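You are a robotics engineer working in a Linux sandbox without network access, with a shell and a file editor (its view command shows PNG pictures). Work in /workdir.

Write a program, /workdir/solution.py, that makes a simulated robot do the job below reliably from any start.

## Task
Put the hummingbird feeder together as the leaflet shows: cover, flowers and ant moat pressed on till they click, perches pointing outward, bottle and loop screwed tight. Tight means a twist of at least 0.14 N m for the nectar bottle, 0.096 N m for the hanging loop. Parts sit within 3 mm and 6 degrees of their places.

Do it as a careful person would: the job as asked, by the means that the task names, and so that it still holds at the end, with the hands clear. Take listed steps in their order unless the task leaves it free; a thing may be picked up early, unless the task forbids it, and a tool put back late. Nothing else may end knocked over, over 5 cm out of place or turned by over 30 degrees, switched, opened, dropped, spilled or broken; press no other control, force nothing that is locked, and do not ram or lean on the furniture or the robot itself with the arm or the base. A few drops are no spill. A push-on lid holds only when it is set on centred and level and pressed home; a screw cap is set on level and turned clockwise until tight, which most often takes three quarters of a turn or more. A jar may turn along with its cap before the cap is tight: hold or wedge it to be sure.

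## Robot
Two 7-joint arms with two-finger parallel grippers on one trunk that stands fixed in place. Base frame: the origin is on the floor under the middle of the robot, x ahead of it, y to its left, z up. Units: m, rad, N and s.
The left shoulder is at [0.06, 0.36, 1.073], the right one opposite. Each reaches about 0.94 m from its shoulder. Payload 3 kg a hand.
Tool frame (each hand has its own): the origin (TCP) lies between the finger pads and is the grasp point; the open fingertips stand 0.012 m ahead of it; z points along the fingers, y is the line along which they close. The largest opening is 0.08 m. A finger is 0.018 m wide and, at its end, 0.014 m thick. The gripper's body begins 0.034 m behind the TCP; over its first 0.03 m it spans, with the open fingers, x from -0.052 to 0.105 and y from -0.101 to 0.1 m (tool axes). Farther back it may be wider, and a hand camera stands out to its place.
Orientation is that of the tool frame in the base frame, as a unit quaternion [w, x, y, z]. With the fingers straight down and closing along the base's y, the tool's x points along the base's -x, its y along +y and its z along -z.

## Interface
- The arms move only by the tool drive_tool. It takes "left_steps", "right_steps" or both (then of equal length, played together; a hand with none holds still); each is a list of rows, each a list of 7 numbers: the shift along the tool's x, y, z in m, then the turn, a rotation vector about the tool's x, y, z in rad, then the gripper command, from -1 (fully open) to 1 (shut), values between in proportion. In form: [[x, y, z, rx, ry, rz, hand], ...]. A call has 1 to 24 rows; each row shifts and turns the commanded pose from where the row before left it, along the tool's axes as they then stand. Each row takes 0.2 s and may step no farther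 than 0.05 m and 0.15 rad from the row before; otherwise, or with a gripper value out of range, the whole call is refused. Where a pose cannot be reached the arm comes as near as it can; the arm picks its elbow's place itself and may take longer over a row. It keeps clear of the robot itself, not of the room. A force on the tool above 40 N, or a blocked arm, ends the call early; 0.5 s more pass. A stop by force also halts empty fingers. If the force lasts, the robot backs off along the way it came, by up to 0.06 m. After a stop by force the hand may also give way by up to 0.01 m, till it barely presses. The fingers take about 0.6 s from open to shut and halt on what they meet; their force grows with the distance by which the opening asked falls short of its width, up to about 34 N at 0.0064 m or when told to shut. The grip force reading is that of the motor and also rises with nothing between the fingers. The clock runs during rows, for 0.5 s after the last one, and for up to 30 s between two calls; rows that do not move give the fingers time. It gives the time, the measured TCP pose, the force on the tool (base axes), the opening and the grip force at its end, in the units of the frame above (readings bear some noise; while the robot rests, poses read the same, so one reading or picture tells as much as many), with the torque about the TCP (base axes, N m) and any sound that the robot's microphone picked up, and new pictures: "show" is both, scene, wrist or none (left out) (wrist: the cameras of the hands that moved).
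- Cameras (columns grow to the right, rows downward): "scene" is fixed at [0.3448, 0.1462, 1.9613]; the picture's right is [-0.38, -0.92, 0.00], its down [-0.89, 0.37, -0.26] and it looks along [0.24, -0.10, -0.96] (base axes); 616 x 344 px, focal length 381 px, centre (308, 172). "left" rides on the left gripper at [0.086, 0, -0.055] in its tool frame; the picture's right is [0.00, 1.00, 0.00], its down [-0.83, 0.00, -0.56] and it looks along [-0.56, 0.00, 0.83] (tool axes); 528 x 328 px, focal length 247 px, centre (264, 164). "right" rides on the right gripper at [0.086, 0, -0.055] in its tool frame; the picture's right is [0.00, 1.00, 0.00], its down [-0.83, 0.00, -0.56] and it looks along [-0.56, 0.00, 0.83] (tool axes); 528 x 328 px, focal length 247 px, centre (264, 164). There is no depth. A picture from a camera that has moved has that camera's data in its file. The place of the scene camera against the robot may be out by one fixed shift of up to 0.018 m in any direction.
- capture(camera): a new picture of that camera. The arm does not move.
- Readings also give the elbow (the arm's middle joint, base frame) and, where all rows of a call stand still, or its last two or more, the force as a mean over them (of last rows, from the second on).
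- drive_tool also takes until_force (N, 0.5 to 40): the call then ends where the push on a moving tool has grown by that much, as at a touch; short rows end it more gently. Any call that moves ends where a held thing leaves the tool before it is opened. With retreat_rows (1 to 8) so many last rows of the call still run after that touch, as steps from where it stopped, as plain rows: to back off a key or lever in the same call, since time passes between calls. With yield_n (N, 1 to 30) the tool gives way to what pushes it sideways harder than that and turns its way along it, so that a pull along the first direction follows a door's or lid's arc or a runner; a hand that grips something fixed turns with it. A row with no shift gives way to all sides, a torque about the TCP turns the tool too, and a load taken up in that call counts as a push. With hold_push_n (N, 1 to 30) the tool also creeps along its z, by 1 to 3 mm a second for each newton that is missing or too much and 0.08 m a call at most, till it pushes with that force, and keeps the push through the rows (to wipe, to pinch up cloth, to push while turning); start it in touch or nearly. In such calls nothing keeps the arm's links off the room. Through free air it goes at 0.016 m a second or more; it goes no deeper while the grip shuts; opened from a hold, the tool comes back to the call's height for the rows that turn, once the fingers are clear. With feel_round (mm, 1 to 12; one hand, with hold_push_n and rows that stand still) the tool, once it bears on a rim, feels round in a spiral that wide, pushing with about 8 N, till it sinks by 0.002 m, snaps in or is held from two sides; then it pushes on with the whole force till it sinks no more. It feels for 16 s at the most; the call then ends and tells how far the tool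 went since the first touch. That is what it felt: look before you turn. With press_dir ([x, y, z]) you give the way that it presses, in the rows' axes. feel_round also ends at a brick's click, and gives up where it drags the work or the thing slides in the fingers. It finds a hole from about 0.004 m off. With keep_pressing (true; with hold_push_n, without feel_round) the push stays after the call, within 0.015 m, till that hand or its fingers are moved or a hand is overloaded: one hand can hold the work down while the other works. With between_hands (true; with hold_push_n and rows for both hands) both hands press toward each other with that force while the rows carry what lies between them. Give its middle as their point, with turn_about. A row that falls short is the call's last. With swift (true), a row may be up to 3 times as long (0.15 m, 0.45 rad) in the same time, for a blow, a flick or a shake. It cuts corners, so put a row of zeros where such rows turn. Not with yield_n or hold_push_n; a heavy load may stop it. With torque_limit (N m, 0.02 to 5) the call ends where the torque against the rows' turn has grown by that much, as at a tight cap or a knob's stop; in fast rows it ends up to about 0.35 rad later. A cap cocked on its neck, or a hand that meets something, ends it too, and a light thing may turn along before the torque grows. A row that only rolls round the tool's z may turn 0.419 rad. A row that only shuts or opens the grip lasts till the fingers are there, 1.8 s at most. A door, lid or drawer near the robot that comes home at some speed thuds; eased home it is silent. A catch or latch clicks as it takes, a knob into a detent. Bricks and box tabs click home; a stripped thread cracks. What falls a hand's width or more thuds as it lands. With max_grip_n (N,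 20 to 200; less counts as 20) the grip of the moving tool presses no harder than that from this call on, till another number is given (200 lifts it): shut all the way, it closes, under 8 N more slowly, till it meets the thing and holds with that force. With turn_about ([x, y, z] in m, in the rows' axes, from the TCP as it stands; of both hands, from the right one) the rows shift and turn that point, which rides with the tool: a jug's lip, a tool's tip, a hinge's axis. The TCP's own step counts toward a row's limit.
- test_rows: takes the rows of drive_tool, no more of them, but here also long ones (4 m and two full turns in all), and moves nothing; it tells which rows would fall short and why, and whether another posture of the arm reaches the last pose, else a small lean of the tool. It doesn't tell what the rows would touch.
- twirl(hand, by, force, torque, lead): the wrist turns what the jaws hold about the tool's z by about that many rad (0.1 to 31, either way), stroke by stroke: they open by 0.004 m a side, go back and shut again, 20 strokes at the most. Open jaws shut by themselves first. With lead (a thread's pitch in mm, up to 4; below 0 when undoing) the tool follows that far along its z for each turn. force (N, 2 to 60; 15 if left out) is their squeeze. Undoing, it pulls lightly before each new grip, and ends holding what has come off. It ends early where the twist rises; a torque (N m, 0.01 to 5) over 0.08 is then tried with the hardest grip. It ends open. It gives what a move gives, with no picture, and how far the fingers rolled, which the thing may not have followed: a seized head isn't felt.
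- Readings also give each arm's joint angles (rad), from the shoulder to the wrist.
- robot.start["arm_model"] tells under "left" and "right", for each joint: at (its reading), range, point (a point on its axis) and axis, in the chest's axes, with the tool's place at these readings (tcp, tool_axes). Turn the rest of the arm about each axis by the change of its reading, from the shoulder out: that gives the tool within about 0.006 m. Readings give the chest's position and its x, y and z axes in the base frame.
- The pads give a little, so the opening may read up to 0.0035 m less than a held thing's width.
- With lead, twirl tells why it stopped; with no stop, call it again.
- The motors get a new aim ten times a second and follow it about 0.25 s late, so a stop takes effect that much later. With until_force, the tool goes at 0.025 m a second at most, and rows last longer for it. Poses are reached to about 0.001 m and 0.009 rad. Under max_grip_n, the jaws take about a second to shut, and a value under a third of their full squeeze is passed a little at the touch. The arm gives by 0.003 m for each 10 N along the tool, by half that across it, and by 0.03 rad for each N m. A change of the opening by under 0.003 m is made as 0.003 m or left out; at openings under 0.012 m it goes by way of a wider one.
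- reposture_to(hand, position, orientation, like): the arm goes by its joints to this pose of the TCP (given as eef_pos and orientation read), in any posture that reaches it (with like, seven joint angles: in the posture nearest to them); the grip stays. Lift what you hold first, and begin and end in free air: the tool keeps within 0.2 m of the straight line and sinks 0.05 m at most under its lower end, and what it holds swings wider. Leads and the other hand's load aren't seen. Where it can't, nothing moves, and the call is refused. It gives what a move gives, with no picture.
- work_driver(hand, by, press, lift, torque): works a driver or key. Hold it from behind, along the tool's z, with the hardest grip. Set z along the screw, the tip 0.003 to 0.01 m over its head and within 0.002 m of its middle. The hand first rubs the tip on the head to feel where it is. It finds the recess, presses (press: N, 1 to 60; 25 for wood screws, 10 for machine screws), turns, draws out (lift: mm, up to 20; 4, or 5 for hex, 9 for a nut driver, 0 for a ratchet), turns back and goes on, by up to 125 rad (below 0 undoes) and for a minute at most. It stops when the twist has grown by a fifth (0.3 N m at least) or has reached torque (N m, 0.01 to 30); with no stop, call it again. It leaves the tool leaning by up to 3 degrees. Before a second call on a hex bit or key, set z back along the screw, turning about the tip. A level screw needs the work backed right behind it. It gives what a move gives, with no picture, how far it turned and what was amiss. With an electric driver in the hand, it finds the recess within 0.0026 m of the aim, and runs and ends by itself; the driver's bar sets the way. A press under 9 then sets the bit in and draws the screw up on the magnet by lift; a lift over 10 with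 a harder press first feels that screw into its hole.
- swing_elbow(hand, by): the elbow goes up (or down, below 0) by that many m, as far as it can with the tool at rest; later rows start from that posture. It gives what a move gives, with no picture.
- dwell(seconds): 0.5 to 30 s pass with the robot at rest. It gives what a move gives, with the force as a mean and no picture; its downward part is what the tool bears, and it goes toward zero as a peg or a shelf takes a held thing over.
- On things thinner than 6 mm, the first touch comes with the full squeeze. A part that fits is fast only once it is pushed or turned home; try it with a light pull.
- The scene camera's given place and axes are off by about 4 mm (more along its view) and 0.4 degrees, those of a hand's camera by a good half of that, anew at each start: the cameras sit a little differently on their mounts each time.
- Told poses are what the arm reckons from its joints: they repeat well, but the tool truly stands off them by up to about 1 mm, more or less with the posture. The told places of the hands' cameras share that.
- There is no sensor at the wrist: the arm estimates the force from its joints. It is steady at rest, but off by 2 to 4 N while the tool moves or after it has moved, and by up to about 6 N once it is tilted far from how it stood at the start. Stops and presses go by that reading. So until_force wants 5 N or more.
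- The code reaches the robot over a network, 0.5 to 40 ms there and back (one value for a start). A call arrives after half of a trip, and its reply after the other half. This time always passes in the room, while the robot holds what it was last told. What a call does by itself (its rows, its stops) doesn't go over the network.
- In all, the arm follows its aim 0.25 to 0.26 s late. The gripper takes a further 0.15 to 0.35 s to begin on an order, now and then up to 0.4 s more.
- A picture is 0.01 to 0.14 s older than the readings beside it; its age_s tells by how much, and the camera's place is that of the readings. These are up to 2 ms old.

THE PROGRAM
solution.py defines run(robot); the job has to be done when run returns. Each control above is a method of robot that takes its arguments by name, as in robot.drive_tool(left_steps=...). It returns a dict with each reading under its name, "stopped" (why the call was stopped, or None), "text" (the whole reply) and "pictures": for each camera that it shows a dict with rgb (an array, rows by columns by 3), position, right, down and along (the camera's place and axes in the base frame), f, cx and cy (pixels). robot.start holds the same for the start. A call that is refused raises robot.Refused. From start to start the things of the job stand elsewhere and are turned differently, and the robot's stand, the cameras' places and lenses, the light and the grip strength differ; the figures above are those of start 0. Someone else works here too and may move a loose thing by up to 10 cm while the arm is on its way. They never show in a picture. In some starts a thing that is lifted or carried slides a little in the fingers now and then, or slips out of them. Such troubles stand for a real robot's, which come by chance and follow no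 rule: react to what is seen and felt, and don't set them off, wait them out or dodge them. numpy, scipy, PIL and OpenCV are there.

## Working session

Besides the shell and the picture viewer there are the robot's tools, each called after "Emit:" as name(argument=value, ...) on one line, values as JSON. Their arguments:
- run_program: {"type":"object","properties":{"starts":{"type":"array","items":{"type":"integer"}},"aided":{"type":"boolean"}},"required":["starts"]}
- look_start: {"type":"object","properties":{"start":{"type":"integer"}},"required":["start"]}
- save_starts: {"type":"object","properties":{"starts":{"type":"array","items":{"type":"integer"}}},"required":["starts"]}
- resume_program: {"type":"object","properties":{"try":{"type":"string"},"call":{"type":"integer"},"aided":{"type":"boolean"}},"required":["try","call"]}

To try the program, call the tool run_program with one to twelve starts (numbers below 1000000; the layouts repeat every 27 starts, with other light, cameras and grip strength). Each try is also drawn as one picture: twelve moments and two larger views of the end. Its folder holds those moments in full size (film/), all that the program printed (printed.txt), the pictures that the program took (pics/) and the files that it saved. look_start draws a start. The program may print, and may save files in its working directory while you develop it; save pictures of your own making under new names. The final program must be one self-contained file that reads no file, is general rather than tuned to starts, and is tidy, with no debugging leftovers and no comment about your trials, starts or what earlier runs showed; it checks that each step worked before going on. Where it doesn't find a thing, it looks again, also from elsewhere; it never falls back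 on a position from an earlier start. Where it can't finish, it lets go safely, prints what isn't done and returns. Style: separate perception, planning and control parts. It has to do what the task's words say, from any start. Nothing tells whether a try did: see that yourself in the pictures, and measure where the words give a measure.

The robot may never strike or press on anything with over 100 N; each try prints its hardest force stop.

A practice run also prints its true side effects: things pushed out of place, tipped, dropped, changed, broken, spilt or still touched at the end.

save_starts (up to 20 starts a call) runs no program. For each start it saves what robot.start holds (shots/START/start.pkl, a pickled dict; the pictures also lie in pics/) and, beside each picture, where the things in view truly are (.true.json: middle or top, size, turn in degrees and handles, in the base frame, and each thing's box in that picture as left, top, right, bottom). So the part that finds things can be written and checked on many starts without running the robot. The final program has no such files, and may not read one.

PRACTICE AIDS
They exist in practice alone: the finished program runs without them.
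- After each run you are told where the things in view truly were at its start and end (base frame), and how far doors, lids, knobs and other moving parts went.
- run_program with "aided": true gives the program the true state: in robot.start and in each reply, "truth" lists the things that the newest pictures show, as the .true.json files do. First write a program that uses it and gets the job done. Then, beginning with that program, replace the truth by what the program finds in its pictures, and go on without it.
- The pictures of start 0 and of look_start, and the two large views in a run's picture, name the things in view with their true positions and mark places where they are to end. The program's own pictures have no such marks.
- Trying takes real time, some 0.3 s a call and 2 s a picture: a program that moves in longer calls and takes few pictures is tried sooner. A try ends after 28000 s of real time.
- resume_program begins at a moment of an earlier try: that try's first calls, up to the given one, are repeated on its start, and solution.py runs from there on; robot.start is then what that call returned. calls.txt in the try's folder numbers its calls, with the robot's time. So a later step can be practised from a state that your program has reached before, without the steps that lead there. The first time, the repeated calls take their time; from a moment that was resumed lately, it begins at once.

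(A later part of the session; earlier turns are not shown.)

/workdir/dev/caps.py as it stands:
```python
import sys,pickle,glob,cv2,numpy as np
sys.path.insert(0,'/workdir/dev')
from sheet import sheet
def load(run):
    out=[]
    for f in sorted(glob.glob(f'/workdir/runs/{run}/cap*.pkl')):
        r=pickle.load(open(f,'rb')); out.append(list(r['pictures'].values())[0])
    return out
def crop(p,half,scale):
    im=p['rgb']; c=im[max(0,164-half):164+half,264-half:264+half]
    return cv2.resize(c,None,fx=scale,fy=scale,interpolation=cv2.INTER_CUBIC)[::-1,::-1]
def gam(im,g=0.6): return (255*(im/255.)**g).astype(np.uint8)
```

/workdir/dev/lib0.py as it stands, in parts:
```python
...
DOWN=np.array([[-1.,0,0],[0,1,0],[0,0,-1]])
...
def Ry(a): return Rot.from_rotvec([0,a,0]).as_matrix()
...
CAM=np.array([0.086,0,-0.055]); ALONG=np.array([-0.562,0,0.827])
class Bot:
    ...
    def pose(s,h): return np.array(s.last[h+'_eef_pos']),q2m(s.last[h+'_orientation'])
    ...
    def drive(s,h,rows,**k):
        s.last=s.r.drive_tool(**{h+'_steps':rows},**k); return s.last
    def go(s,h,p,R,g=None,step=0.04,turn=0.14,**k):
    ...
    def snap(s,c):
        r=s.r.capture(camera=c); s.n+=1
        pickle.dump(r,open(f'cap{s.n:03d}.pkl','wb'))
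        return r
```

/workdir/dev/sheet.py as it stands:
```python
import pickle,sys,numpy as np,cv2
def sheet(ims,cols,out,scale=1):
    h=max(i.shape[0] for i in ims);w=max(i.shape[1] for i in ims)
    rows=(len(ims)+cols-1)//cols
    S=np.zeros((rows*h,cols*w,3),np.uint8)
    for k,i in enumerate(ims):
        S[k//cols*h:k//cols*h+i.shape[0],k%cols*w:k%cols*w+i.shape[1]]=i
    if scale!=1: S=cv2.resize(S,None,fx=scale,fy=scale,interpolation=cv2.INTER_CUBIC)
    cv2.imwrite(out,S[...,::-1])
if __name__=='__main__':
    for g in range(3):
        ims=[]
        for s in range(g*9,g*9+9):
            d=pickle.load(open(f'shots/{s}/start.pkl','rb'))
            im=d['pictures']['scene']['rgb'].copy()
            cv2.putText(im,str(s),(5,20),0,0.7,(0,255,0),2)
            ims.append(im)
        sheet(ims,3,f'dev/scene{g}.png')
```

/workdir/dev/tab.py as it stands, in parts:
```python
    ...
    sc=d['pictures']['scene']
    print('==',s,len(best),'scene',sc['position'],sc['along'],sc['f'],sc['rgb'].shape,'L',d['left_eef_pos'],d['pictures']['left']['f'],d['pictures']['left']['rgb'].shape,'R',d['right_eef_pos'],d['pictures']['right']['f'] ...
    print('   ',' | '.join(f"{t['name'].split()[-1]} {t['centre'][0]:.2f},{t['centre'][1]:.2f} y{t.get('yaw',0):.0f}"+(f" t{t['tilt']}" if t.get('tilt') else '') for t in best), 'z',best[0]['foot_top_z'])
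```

View /workdir/dev/a.png

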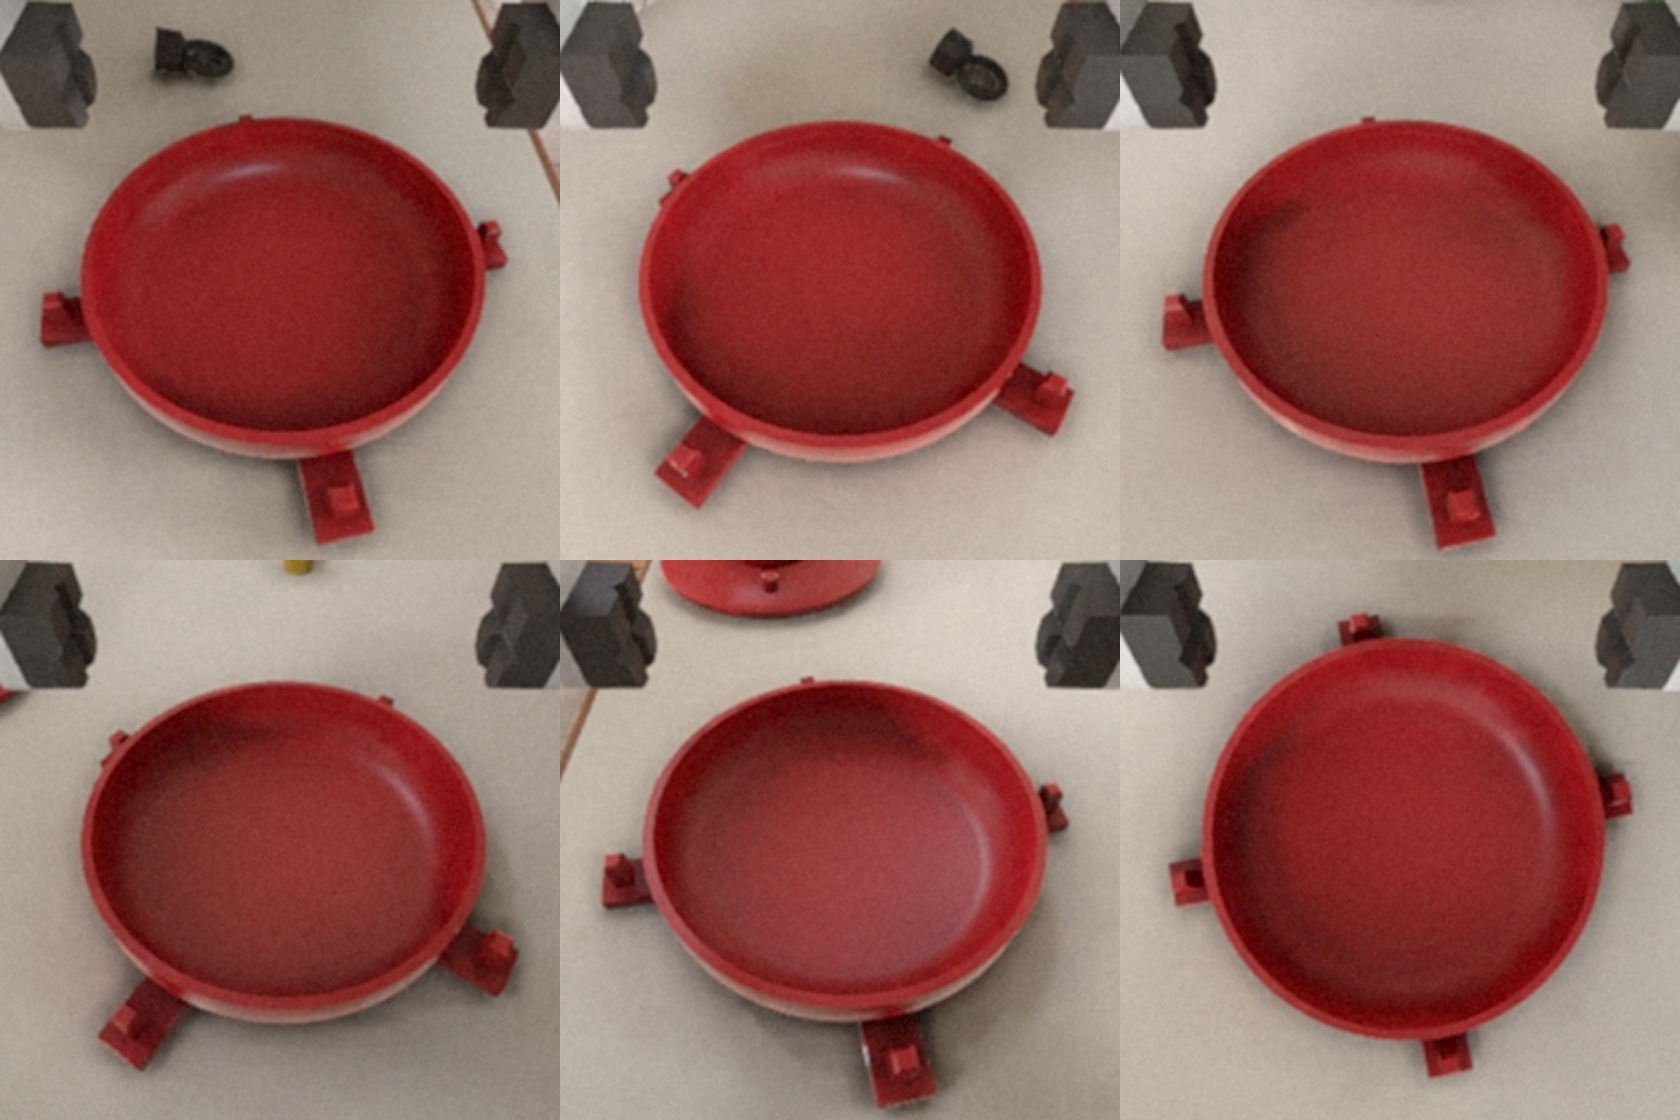

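View /workdir/dev/b.png

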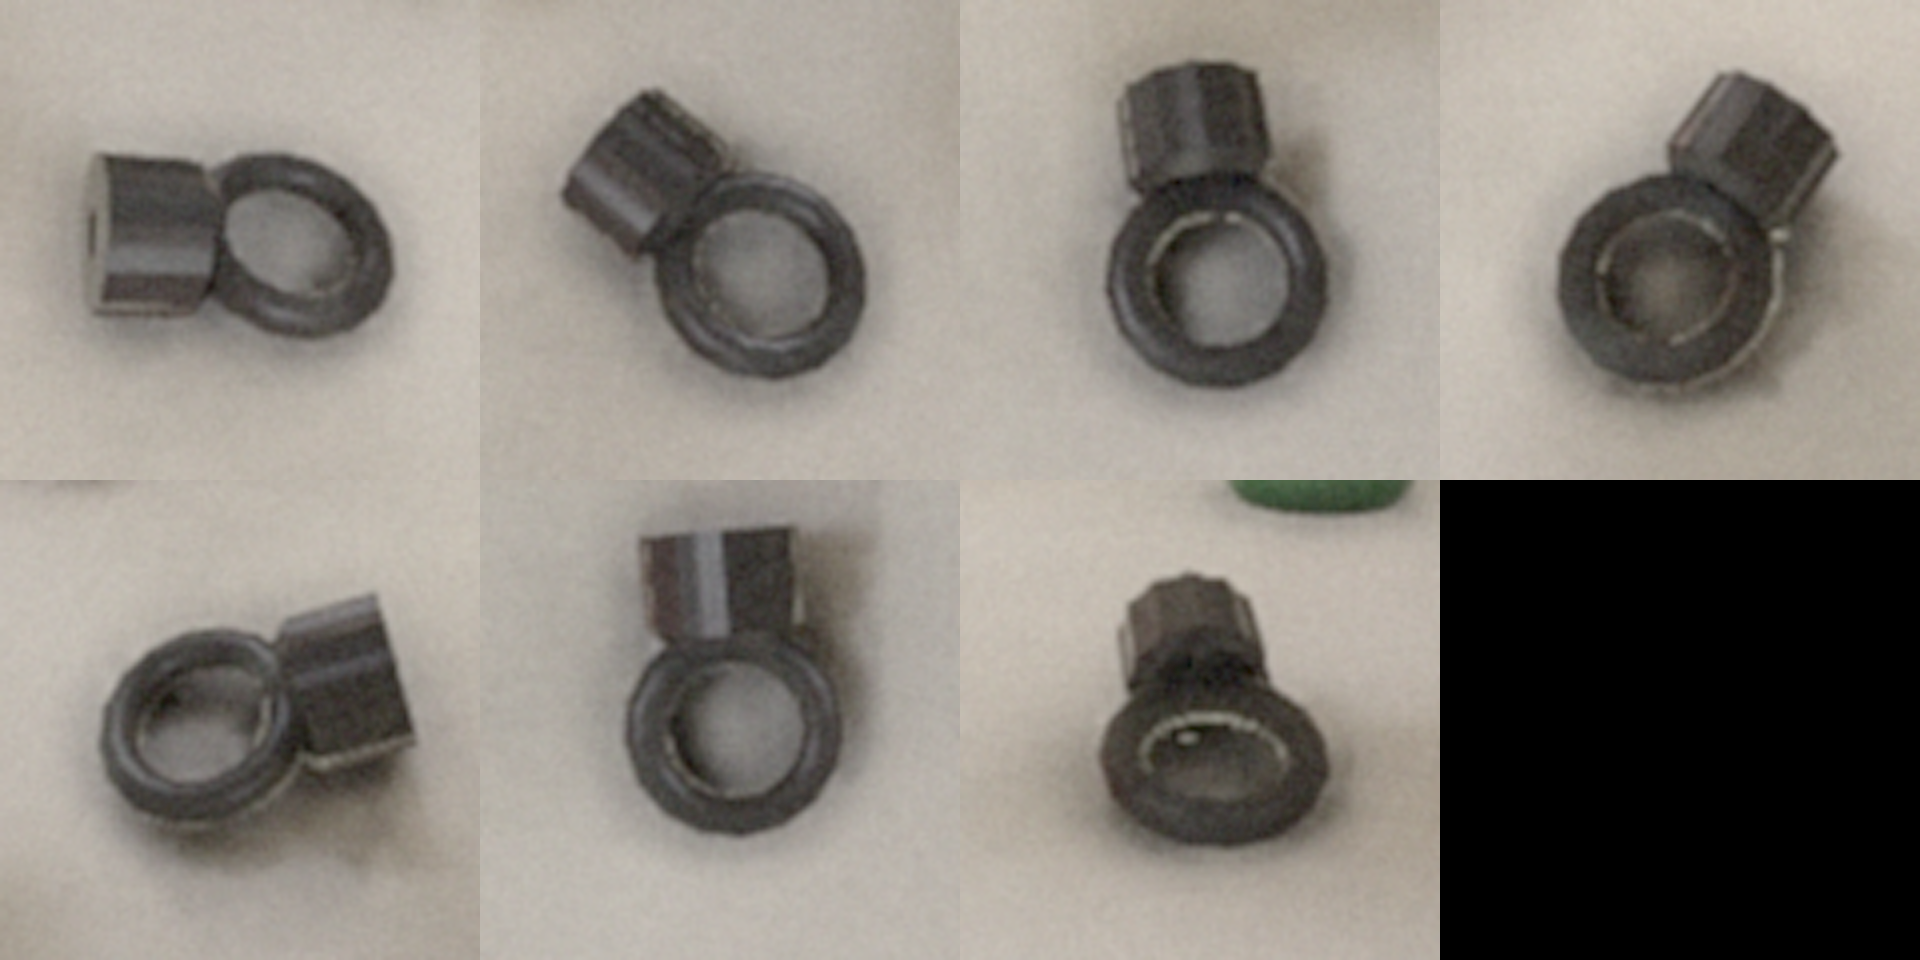

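```bash
cd /workdir; python3 - <<'E'
import sys;sys.path.insert(0,'dev')
from caps import *
P=load('005_start0')
sheet([gam(crop(p,60,4),0.7) for p in P[14:18]]+[crop(p,100,2.4) for p in P[18:22]]+[gam(crop(p,120,2),0.8) for p in [P[22],P[24],P[27],P[28]]],4,'dev/a.png')
sheet([gam(crop(p,60,4)) for p in P[29:36]]+[gam(crop(p,40,6),0.8) for p in P[38:43]],4,'dev/b.png')
E
```

```text
(no output)
```

View /workdir/dev/a.png

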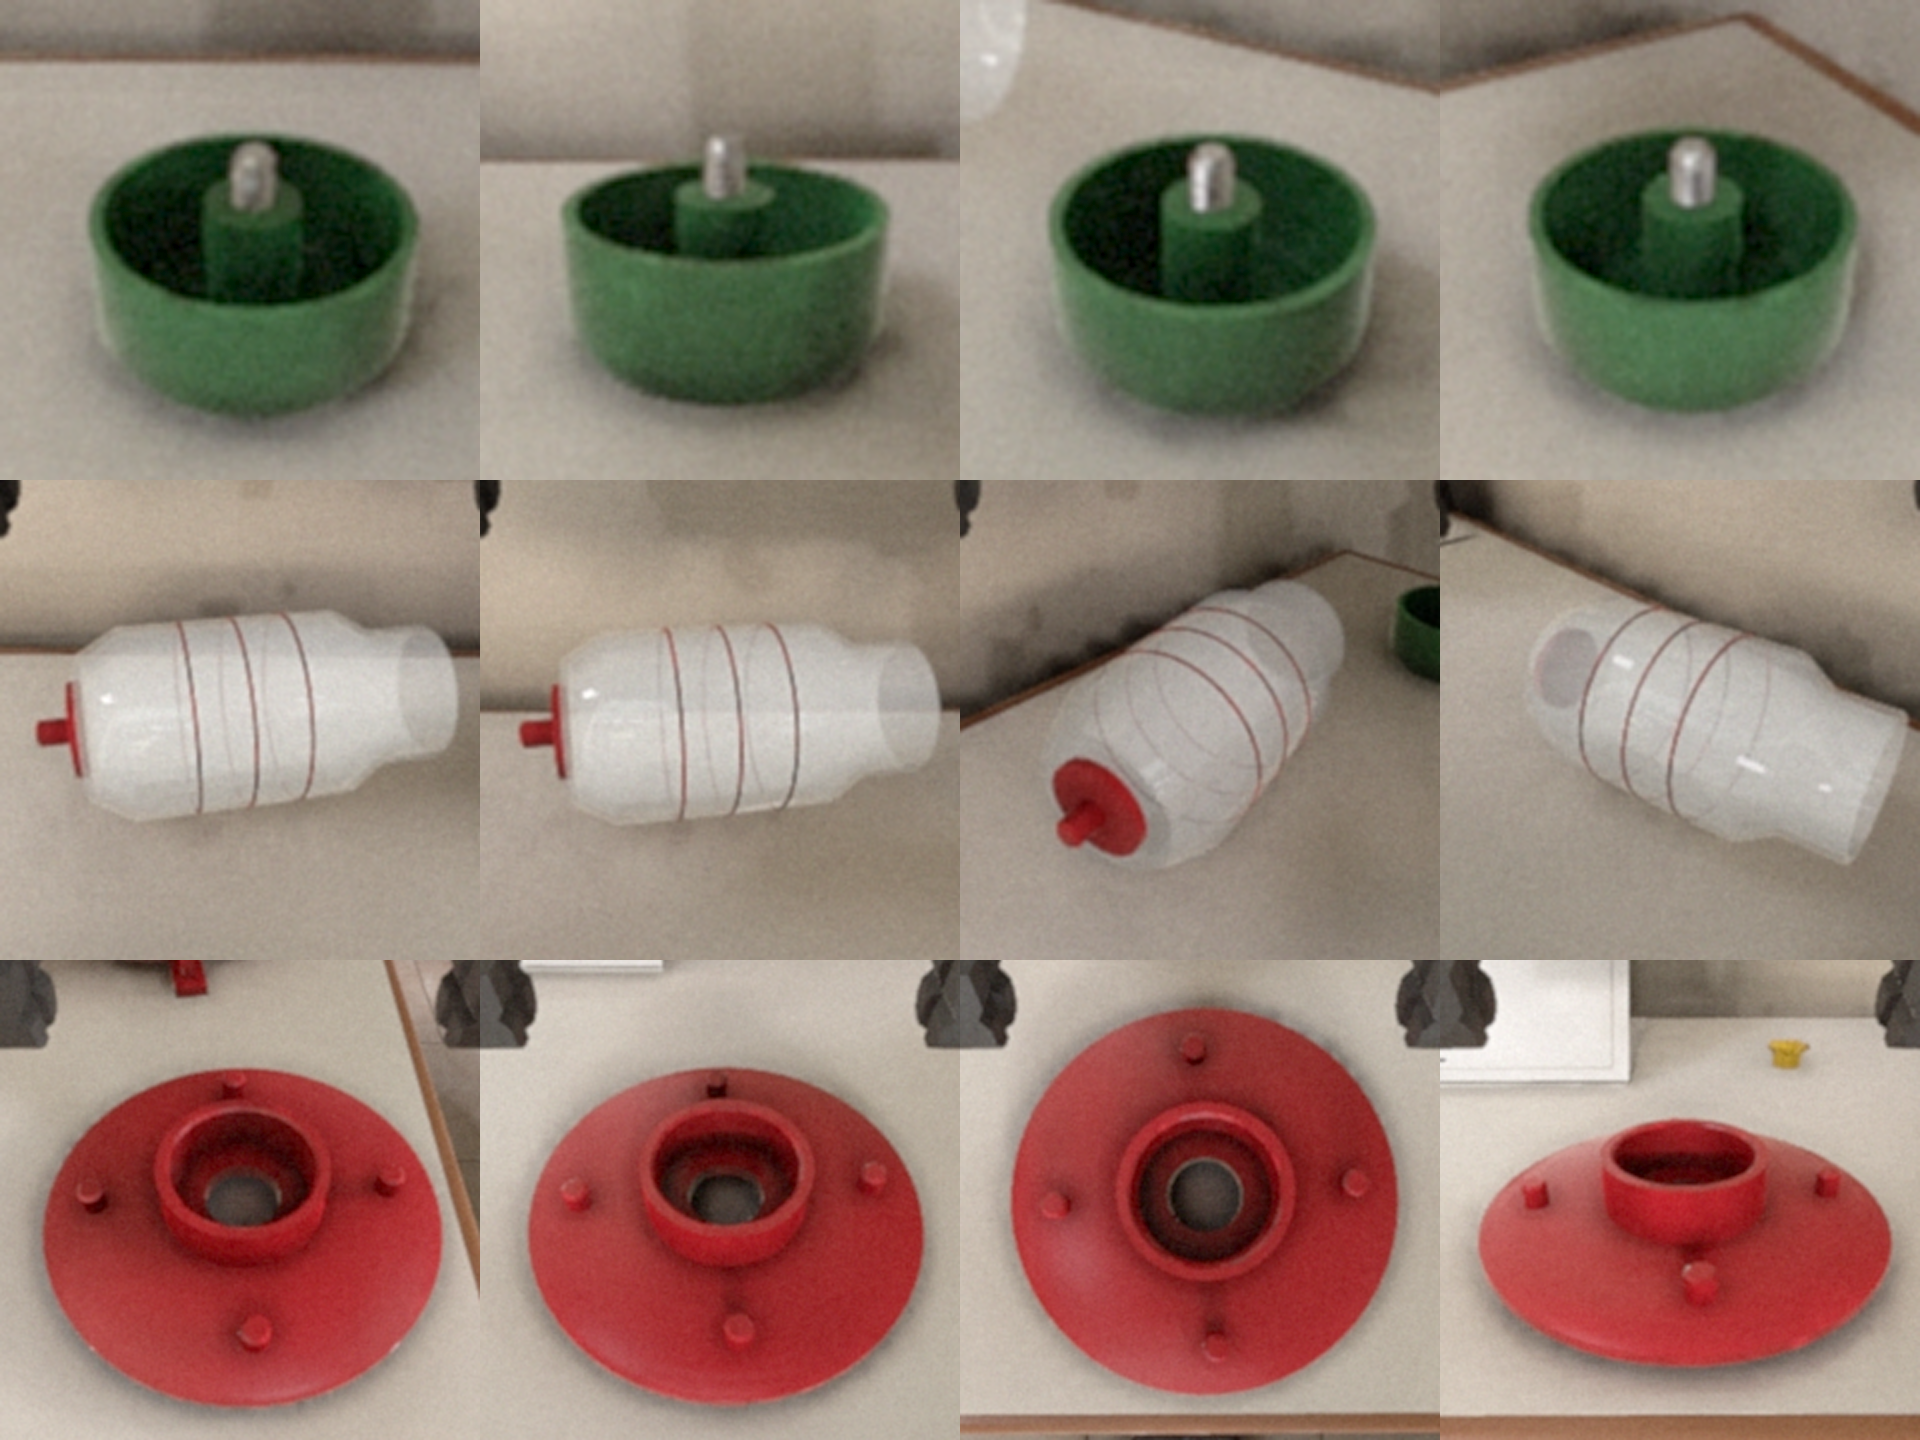

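View /workdir/dev/b.png

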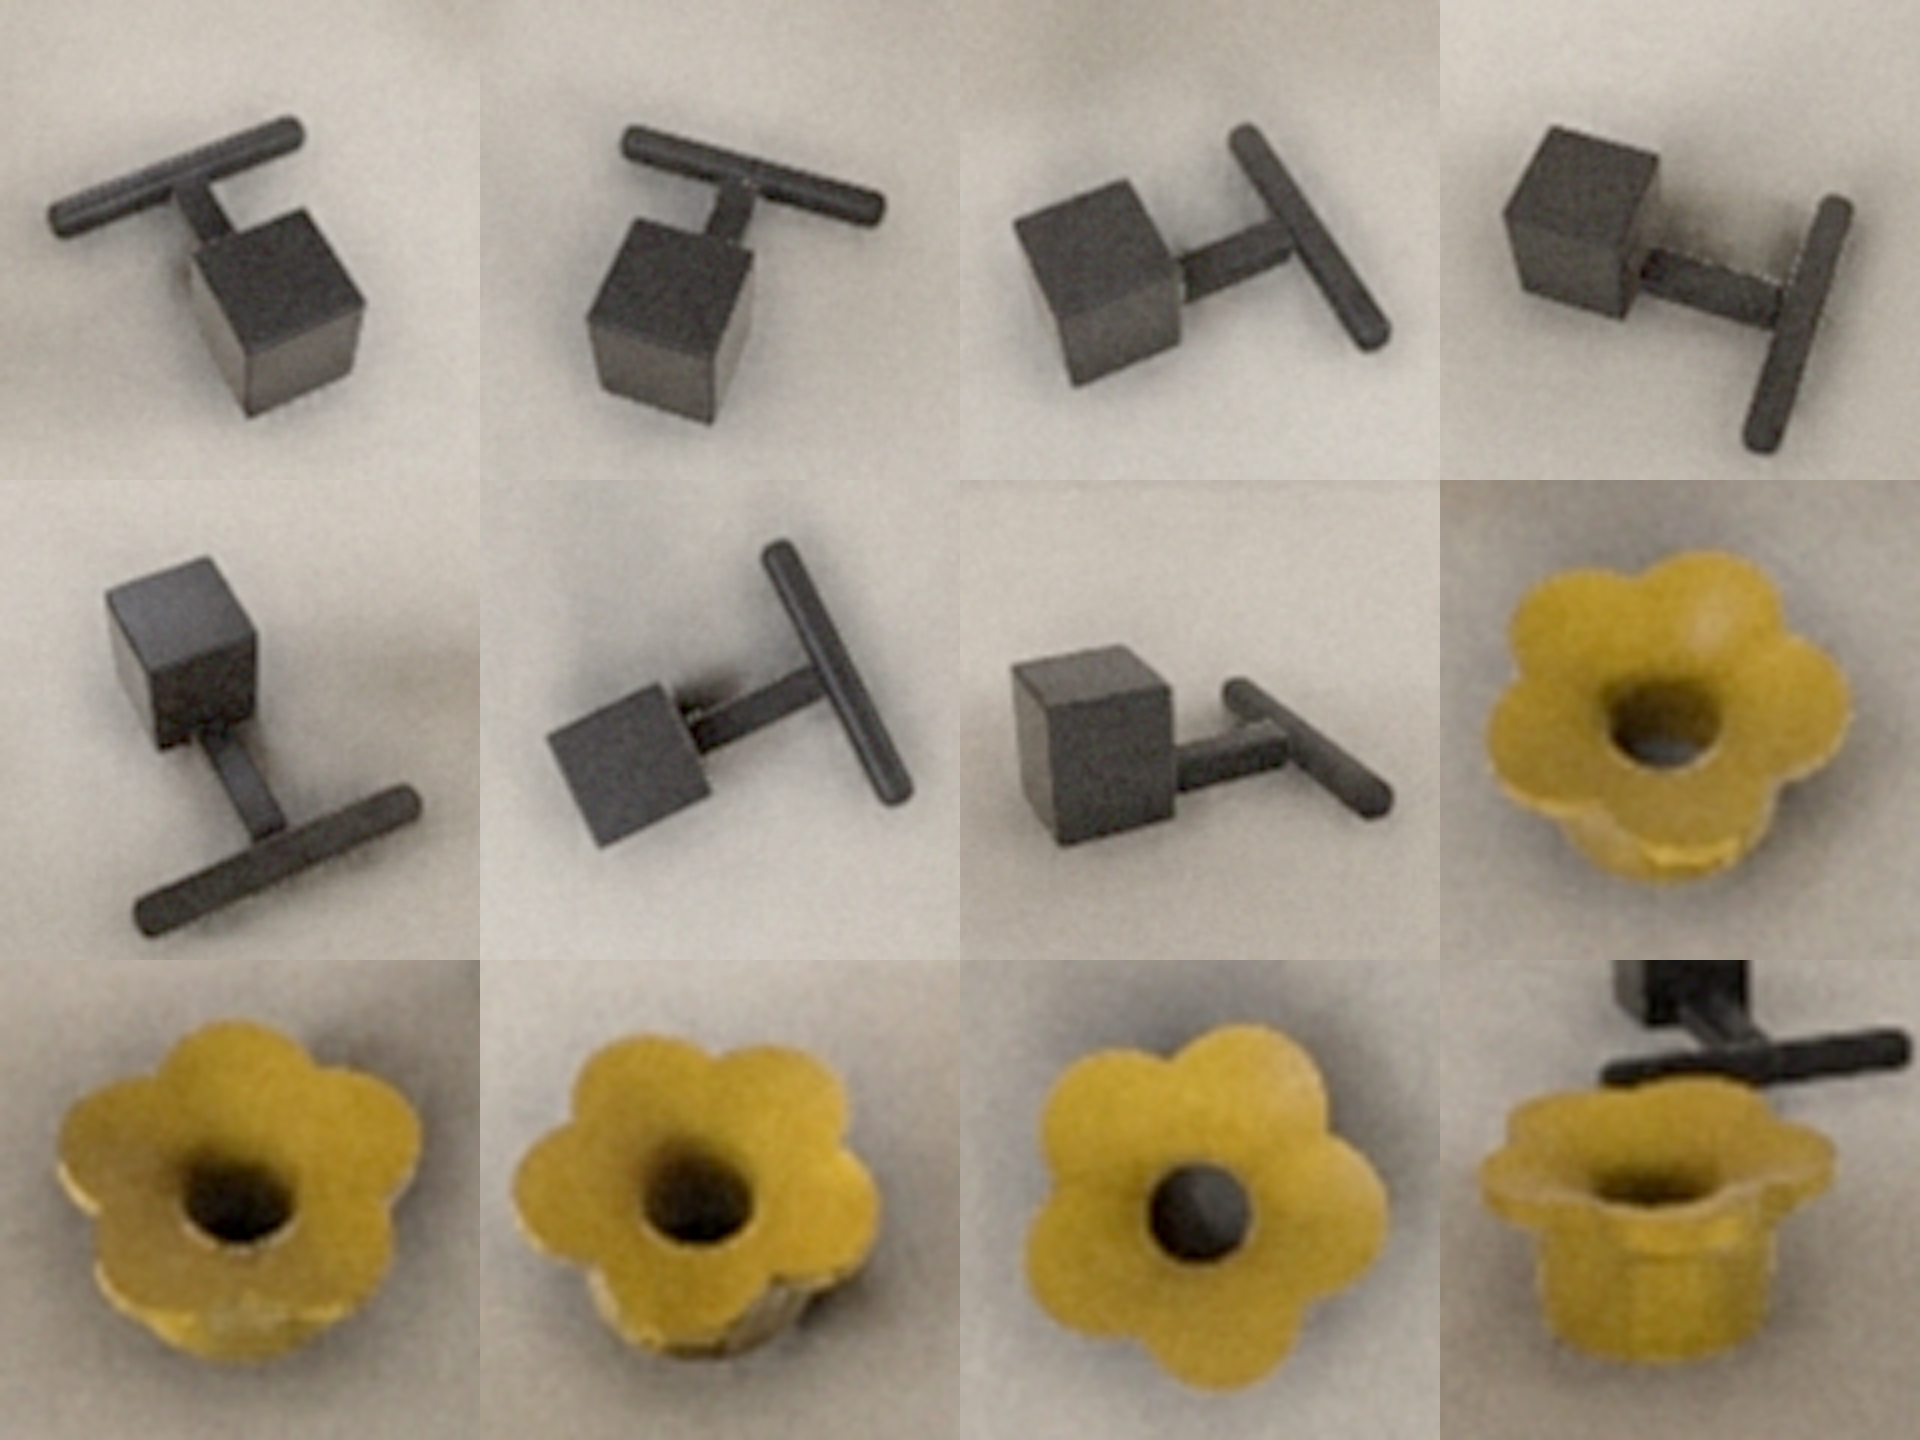

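```bash
cd /workdir; cat > dev/fit0.py <<'E'
import sys,numpy as np,cv2,math
sys.path.insert(0,'/workdir/dev')
from caps import *
from scipy.spatial.transform import Rotation as Rot
from scipy.optimize import least_squares
from scipy.ndimage import map_coordinates
def rv(v): return Rot.from_rotvec(v).as_matrix()
def Rz(a): return rv([0,0,a])
def ring(r,z,n=48,c=(0,0),ph=0):
    a=np.arange(n)*2*np.pi/n+ph
    return np.c_[c[0]+r*np.cos(a),c[1]+r*np.sin(a),np.full(n,z)]
def lathe(prof,n=48,c=(0,0),ph=0): return np.vstack([ring(r,z,n,c,ph) for r,z in prof])
def box(x0,x1,y0,y1,z0,z1): return np.array([[x,y,z] for x in (x0,x1) for y in (y0,y1) for z in (z0,z1)])
def ball(c,r):
    k=np.arange(60)+.5; z=1-2*k/60; a=k*2.39996
    return np.array(c)+r*np.c_[np.sqrt(1-z*z)*np.cos(a),np.sqrt(1-z*z)*np.sin(a),z]
def cam(p,he):
    R=np.c_[p['right'],p['down'],p['along']]
    return R@rv(he[3:6]),p['position']+R@he[:3],p['f']*(1+(he[6] if len(he)>6 else 0))
def proj(p,he,X):
    R,t,f=cam(p,he); c=(X-t)@R
    return np.c_[c[:,0]/c[:,2]*f+p['cx']-.5,c[:,1]/c[:,2]*f+p['cy']-.5]
def contour(uvs,step=2.0,gap=1.0,use=None):
    hulls=[];off=0
    for uv in uvs:
        idx=cv2.convexHull(uv.astype(np.float32),returnPoints=False)[:,0]
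        P=uv[idx];E=np.roll(P,-1,0)-P;L=np.maximum(np.linalg.norm(E,axis=1),1e-9)
        N=np.c_[E[:,1],-E[:,0]]/L[:,None]
        hulls.append((idx+off,P,E,L,N));off+=len(uv)
    out=[]
    for i,(idx,P,E,L,N) in enumerate(hulls):
        if use is not None and i not in use: continue
        cum=np.r_[0,np.cumsum(L)];s=np.arange(step/2,cum[-1],step);k=np.searchsorted(cum,s)-1;t=(s-cum[k])/L[k]
        u=P[k]+E[k]*t[:,None];n=N[k];ok=np.ones(len(s),bool)
        for j,(_,P2,_,_,N2) in enumerate(hulls):
            if j!=i:
                for g in (0.15,gap*2): ok&=((u+n*g)@N2.T-(P2*N2).sum(1)).max(1)>0
        out.append((idx[k][ok],np.roll(idx,-1)[k][ok],t[ok],u[ok],n[ok]))
    return [np.concatenate(x) for x in zip(*out)]
def edges(F,u,n,L):
    s=np.arange(-L-1,L+1.01,0.5);T=np.c_[-n[:,1],n[:,0]]
    pr=0
    for w in (-0.7,0,0.7):
        q=u[:,None]+n[:,None]*s[None,:,None]+T[:,None]*w
        pr=pr+map_coordinates(F,[q[...,1],q[...,0]],order=1,mode='nearest')/3
    g=pr[:,3:]-pr[:,:-3];sm=(s[3:]+s[:-3])/2
    k=np.clip((g*np.exp(-.5*(sm/(L*1.2))**2)).argmax(1),1,g.shape[1]-2);i=np.arange(len(u))
    a,b,c=g[i,k-1],g[i,k],g[i,k+1]
    d=sm[k]+0.5*np.clip(0.5*(a-c)/np.minimum(a-2*b+c,-1e-6),-1,1)
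    return d,b
def fit(jobs,x0,free,iters=(6,4,3,2,2,2),thr=12):
    """jobs: (pic,F,hename,fn(x)->pieces world,use)"""
    x=dict(x0)
    def he(x,h): return np.array([x[h+k] for k in ('x','y','z','rx','ry','rz','f')])
    for L in iters:
        obs=[]
        for p,F,h,fn,use in jobs:
            a,b,t,u,n=contour([proj(p,he(x,h),V) for V in fn(x)],use=use)
            d,g=edges(F,u,n,L);ok=(g>thr)&(u[:,0]>3)&(u[:,0]<524)&(u[:,1]>3)&(u[:,1]<324)
            obs.append((a[ok],b[ok],t[ok,None],(u+n*d[:,None])[ok],n[ok]))
        def res(v,split=False):
            y=dict(x);y.update(zip(free,v));r=[];cache={}
            for (p,F,h,fn,use),(a,b,t,m,n) in zip(jobs,obs):
                if fn not in cache: cache[fn]=np.vstack(fn(y))
                uv=proj(p,he(y,h),cache[fn]);r.append(((uv[a]*(1-t)+uv[b]*t-m)*n).sum(1))
            if split: return r
            return np.r_[np.concatenate(r),[(y[k]-x0[k])*30 for k in free]]
        s=least_squares(res,[x[k] for k in free],loss='cauchy',f_scale=max(0.3,L/8),x_scale=1e-3,diff_step=None,max_nfev=15)
        x.update(zip(free,s.x))
    print('mad',[round(float(np.median(abs(r))),2) for r in res(s.x,True)])
    return x,he
def overlay(p,hev,pieces,half,scale,g=0.7,c=(264,164),inner=False):
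    x0,y0=int(c[0]-half),int(c[1]-half)
    im=gam(cv2.resize(p['rgb'][y0:y0+2*half,x0:x0+2*half],None,fx=scale,fy=scale,interpolation=cv2.INTER_CUBIC),g).copy()
    uvs=[proj(p,hev,V) for V in pieces]
    us=[contour(uvs,1.5)[3]] if not inner else [contour([v],1.5)[3] for v in uvs]
    for u in us:
        for q in (u-[x0,y0]+.5)*scale-.5: cv2.circle(im,(int(round(q[0])),int(round(q[1]))),1,(0,255,255),-1)
    return im[::-1,::-1]
def chan(p,w): return cv2.GaussianBlur((p['rgb'].astype(np.float32)@np.array(w,np.float32)),(0,0),0.6)
def show(x,keys): print({k:round(float(x[k])*1000,2) for k in keys})
E
cat > dev/m1.py <<'E'
from fit0 import *
import pickle
P=load('005_start0')
x={h+k:0. for h in 'LR' for k in ('x','y','z','rx','ry','rz','f')}
x.update(tz=0.885,bx=.675,by=-.231,ba=np.radians(-169),bR=.063,bH=.026,br=.058,tl=.0815,tw=.008,tt=.004,pr=.074,pa=.0025,pb=.004,ph=.016,
  cx=.635,cy=-.03,cR=.063,cz=.005,cz0=.003)
def base(x):
    pcs=[lathe([(x['bR'],x['bH'])],96),lathe([(x['bR']-.0005,x['bH']-.002),(x['br'],.002)],96)]
    for k in range(4):
        R=Rz(x['ba']+k*np.pi/2)
        pcs+=[box(.05,x['tl'],-x['tw'],x['tw'],0,x['tt'])@R.T,box(x['pr']-x['pa'],x['pr']+x['pa'],-x['pb'],x['pb'],x['tt'],x['ph'])@R.T]
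    return [V+[x['bx'],x['by'],x['tz']] for V in pcs]
def cover(x): return [lathe([(x['cR'],x['cz']),(x['cR'],x['cz0'])],96)+[x['cx'],x['cy'],x['tz']]]
jobs=[(p,chan(p,[0,.7,.3]),'R',base,[0]+list(range(2,10))) for p in P[0:7]]+[(p,chan(p,[0,.7,.3]),'R',cover,None) for p in P[22:28]]
HE=['R'+k for k in ('x','y','z','rx','ry','rz')]
x,he=fit(jobs,x,HE+['bx','by','ba','cx','cy'],(8,6,4))
fr=HE+'bx by ba bR bH tl tw tt pr pa pb ph cx cy cR cz cz0'.split()
x,he=fit(jobs,x,fr,(4,3,2,2,2));show(x,fr);print(np.degrees(x['ba']))
pickle.dump(x,open('dev/x1.pkl','wb'))
sheet([overlay(p,he(x,'R'),base(x),140,3,inner=True) for p in (P[0],P[1],P[5],P[6])],2,'dev/a.png')
E
time python3 dev/m1.py
```

```text
mad [0.63, 0.55, 0.68, 0.59, 0.57, 1.03, 0.59, 1.56, 1.45, 1.4, 1.42, 2.13, 2.22]
mad [0.13, 0.44, 0.18, 0.31, 0.17, 0.14, 0.16, 0.28, 0.11, 0.16, 0.26, 0.14, 0.12]
{'Rx': 0.84, 'Ry': -1.57, 'Rz': -5.62, 'Rrx': 0.72, 'Rry': 2.04, 'Rrz': -5.44, 'bx': 674.6, 'by': -231.4, 'ba': -2937.94, 'bR': 64.59, 'bH': 26.45, 'tl': 84.49, 'tw': 7.77, 'tt': 5.63, 'pr': 76.69, 'pa': 2.87, 'pb': 2.9, 'ph': 17.3, 'cx': 634.78, 'cy': -30.91, 'cR': 65.54, 'cz': 8.1, 'cz0': 7.71}
-168.33132742013458
real	0m2.815s
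user	0m4.210s
sys	0m0.223s
```

View /workdir/dev/a.png

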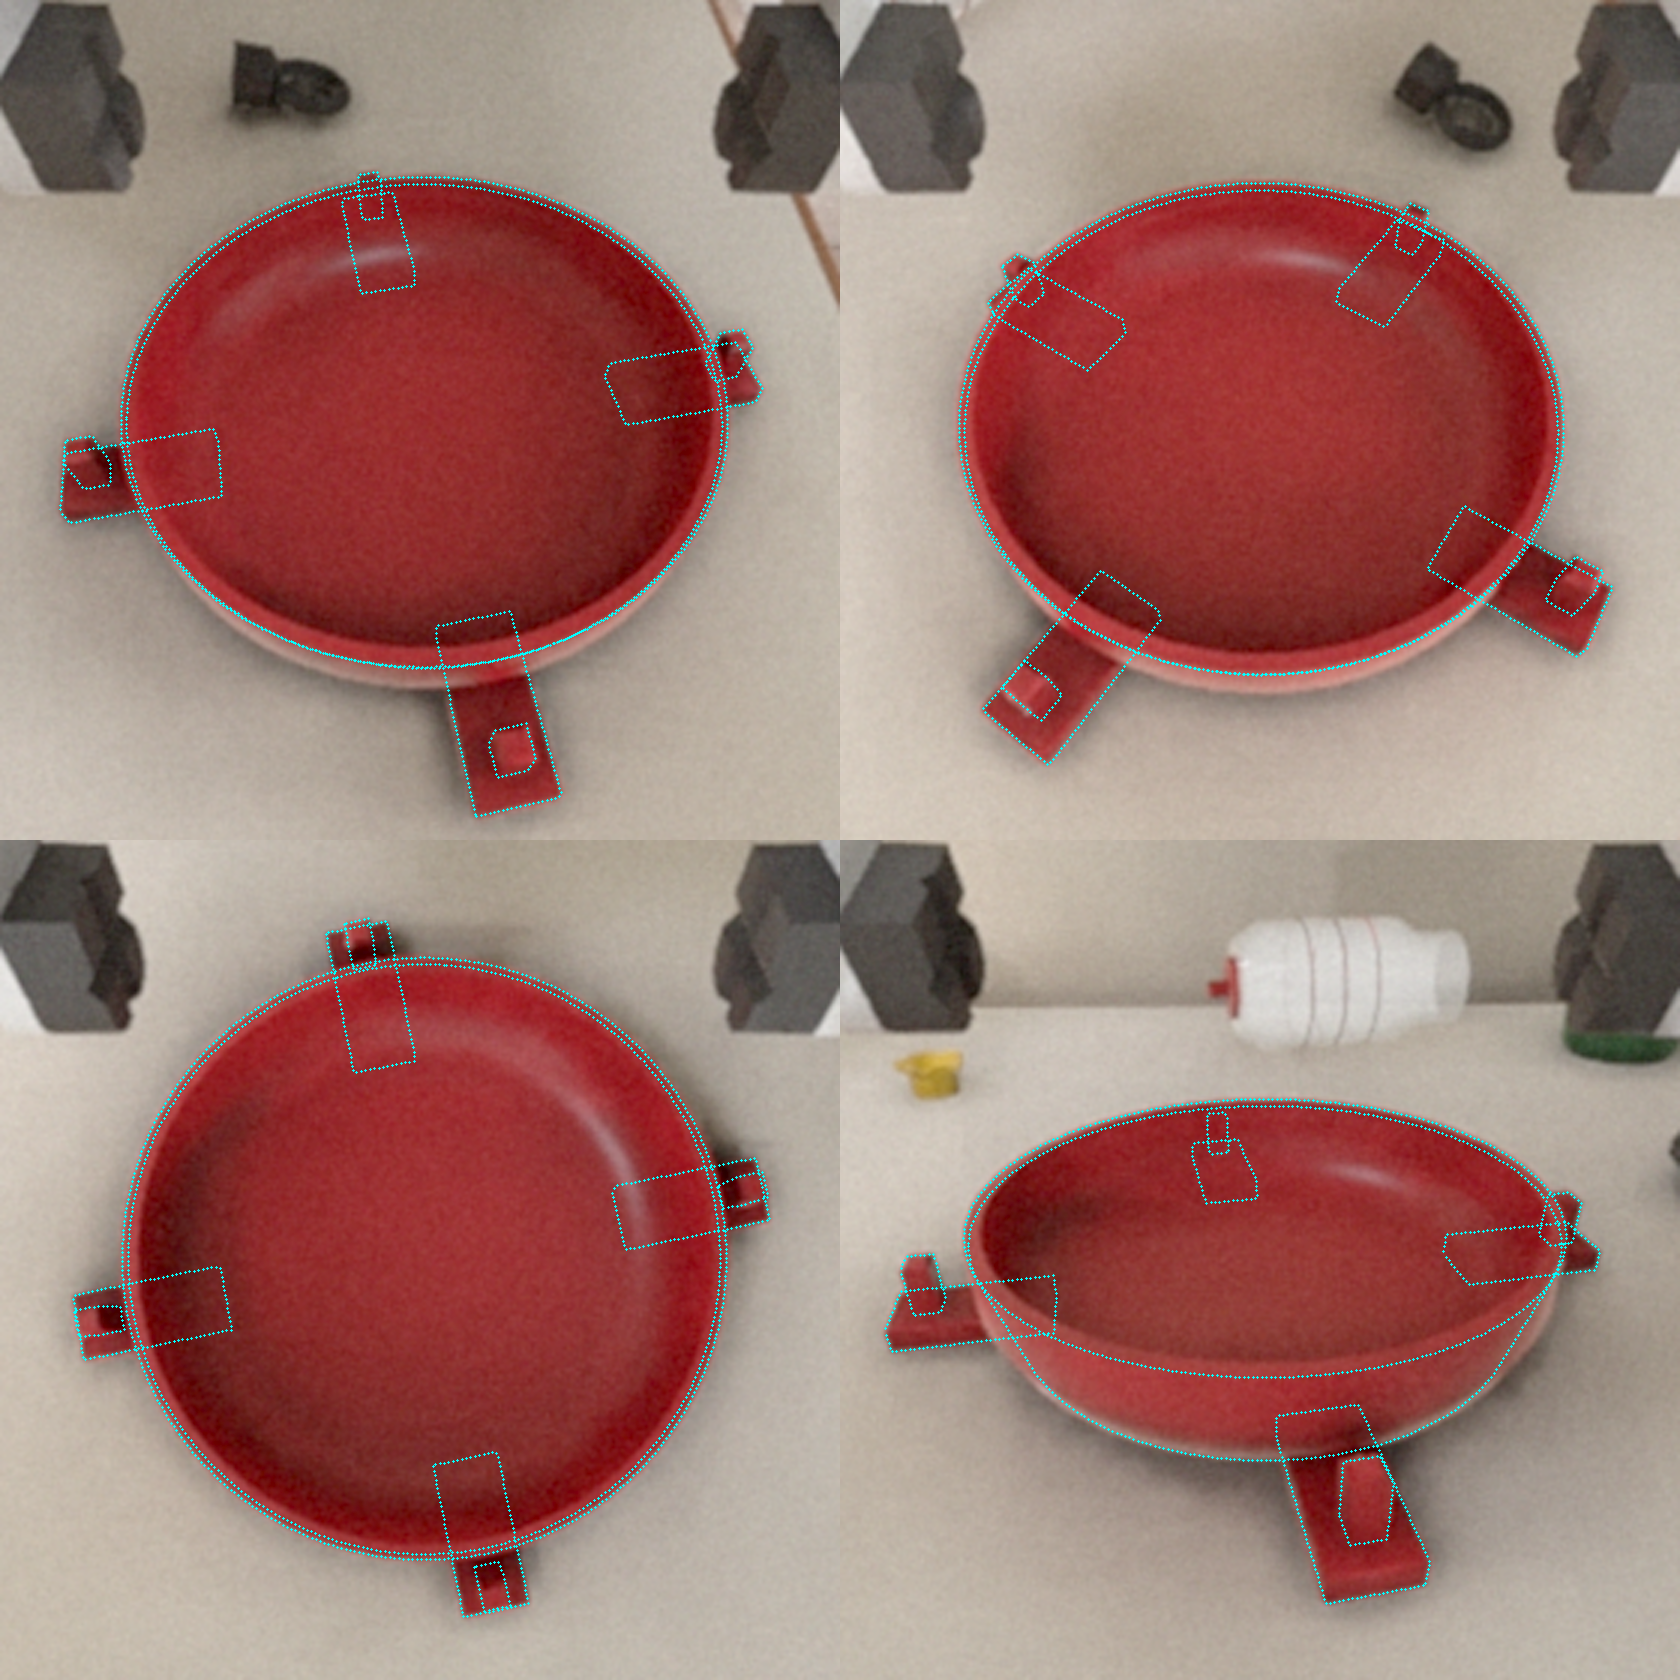

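```bash
cd /workdir; cat dev/lib0.py > solution.py; cat >> solution.py <<'E'
def run(robot):
    b=Bot(robot)
    def view(h,t,d,yaw,tilt,off=(0,0)):
        R=Rz(np.radians(yaw))@Ry(np.radians(tilt))@DOWN
        p=np.array(t)-R@(CAM+ALONG*d)+R@np.array([off[0],off[1],0])
        b.go(h,p,R)
        b.drive(h,[[0,0,0,0,0,0,b.grip[h]]]*2)
        print('   after',np.round((b.pose(h)[0]-p)*1000,1))
        b.snap(h)
    t=[0.635,-0.03,0.895]
    b.go('left',[0.55,0.35,1.15],DOWN)
    b.go('right',[0.55,-0.2,1.1],DOWN)
    for a in [(0.16,0,0),(0.25,0,0),(0.35,0,0),(0.25,0,0,(0,-0.15)),(0.25,0,0,(0,0.1)),(0.22,0,0,(-0.08,0)),(0.2,60,0),(0.25,110,0),(0.2,30,25),(0.2,-60,0),(0.2,-100,0)]: view('right',t,*a)
    b.go('right',[0.5,-0.35,1.1],DOWN)
    for a in [(0.16,0,0),(0.25,0,0),(0.35,0,0),(0.25,0,0,(0,0.15)),(0.25,0,0,(0,-0.1)),(0.22,0,0,(-0.08,0)),(0.2,60,0),(0.2,-30,25),(0.2,-60,0),(0.25,-110,0)]: view('left',t,*a)
    b.go('left',[0.5,0.3,1.15],DOWN)
    # fingers over the bare top
    b.go('right',[0.79,-0.2,0.96],DOWN)
    for w in (0.08,0.056,0.03,0.015,0.0):
        g=1-2*w/0.08; b.grip['right']=g
        r=b.drive('right',[[0,0,0,0,0,0,g]]); print(w,r['right_width'],r['right_gripper_force'],r['clock'])
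        b.snap('right')
    b.go('right',[0.79,-0.2,0.91],DOWN)
    r=b.drive('right',[[0,0,0.002,0,0,0,1]]*15,until_force=6); print(r['text'])
    for i in range(4):
        r=b.drive('right',[[0,0,0,0,0,0,1]]*3); print(r['right_eef_pos'],r['right_wrist_force'])
        r=b.drive('right',[[0,0,-0.001,0,0,0,1]]); print(r['right_eef_pos'],r['right_wrist_force'])
    b.go('right',[0.79,-0.2,1.0],DOWN)
    print(robot.test_rows(right_steps=[[-0.3,0,0,0,0,0,1],[0.3,0,0,0,0,3.0,1]]))
E
```

```text
(no output)
```

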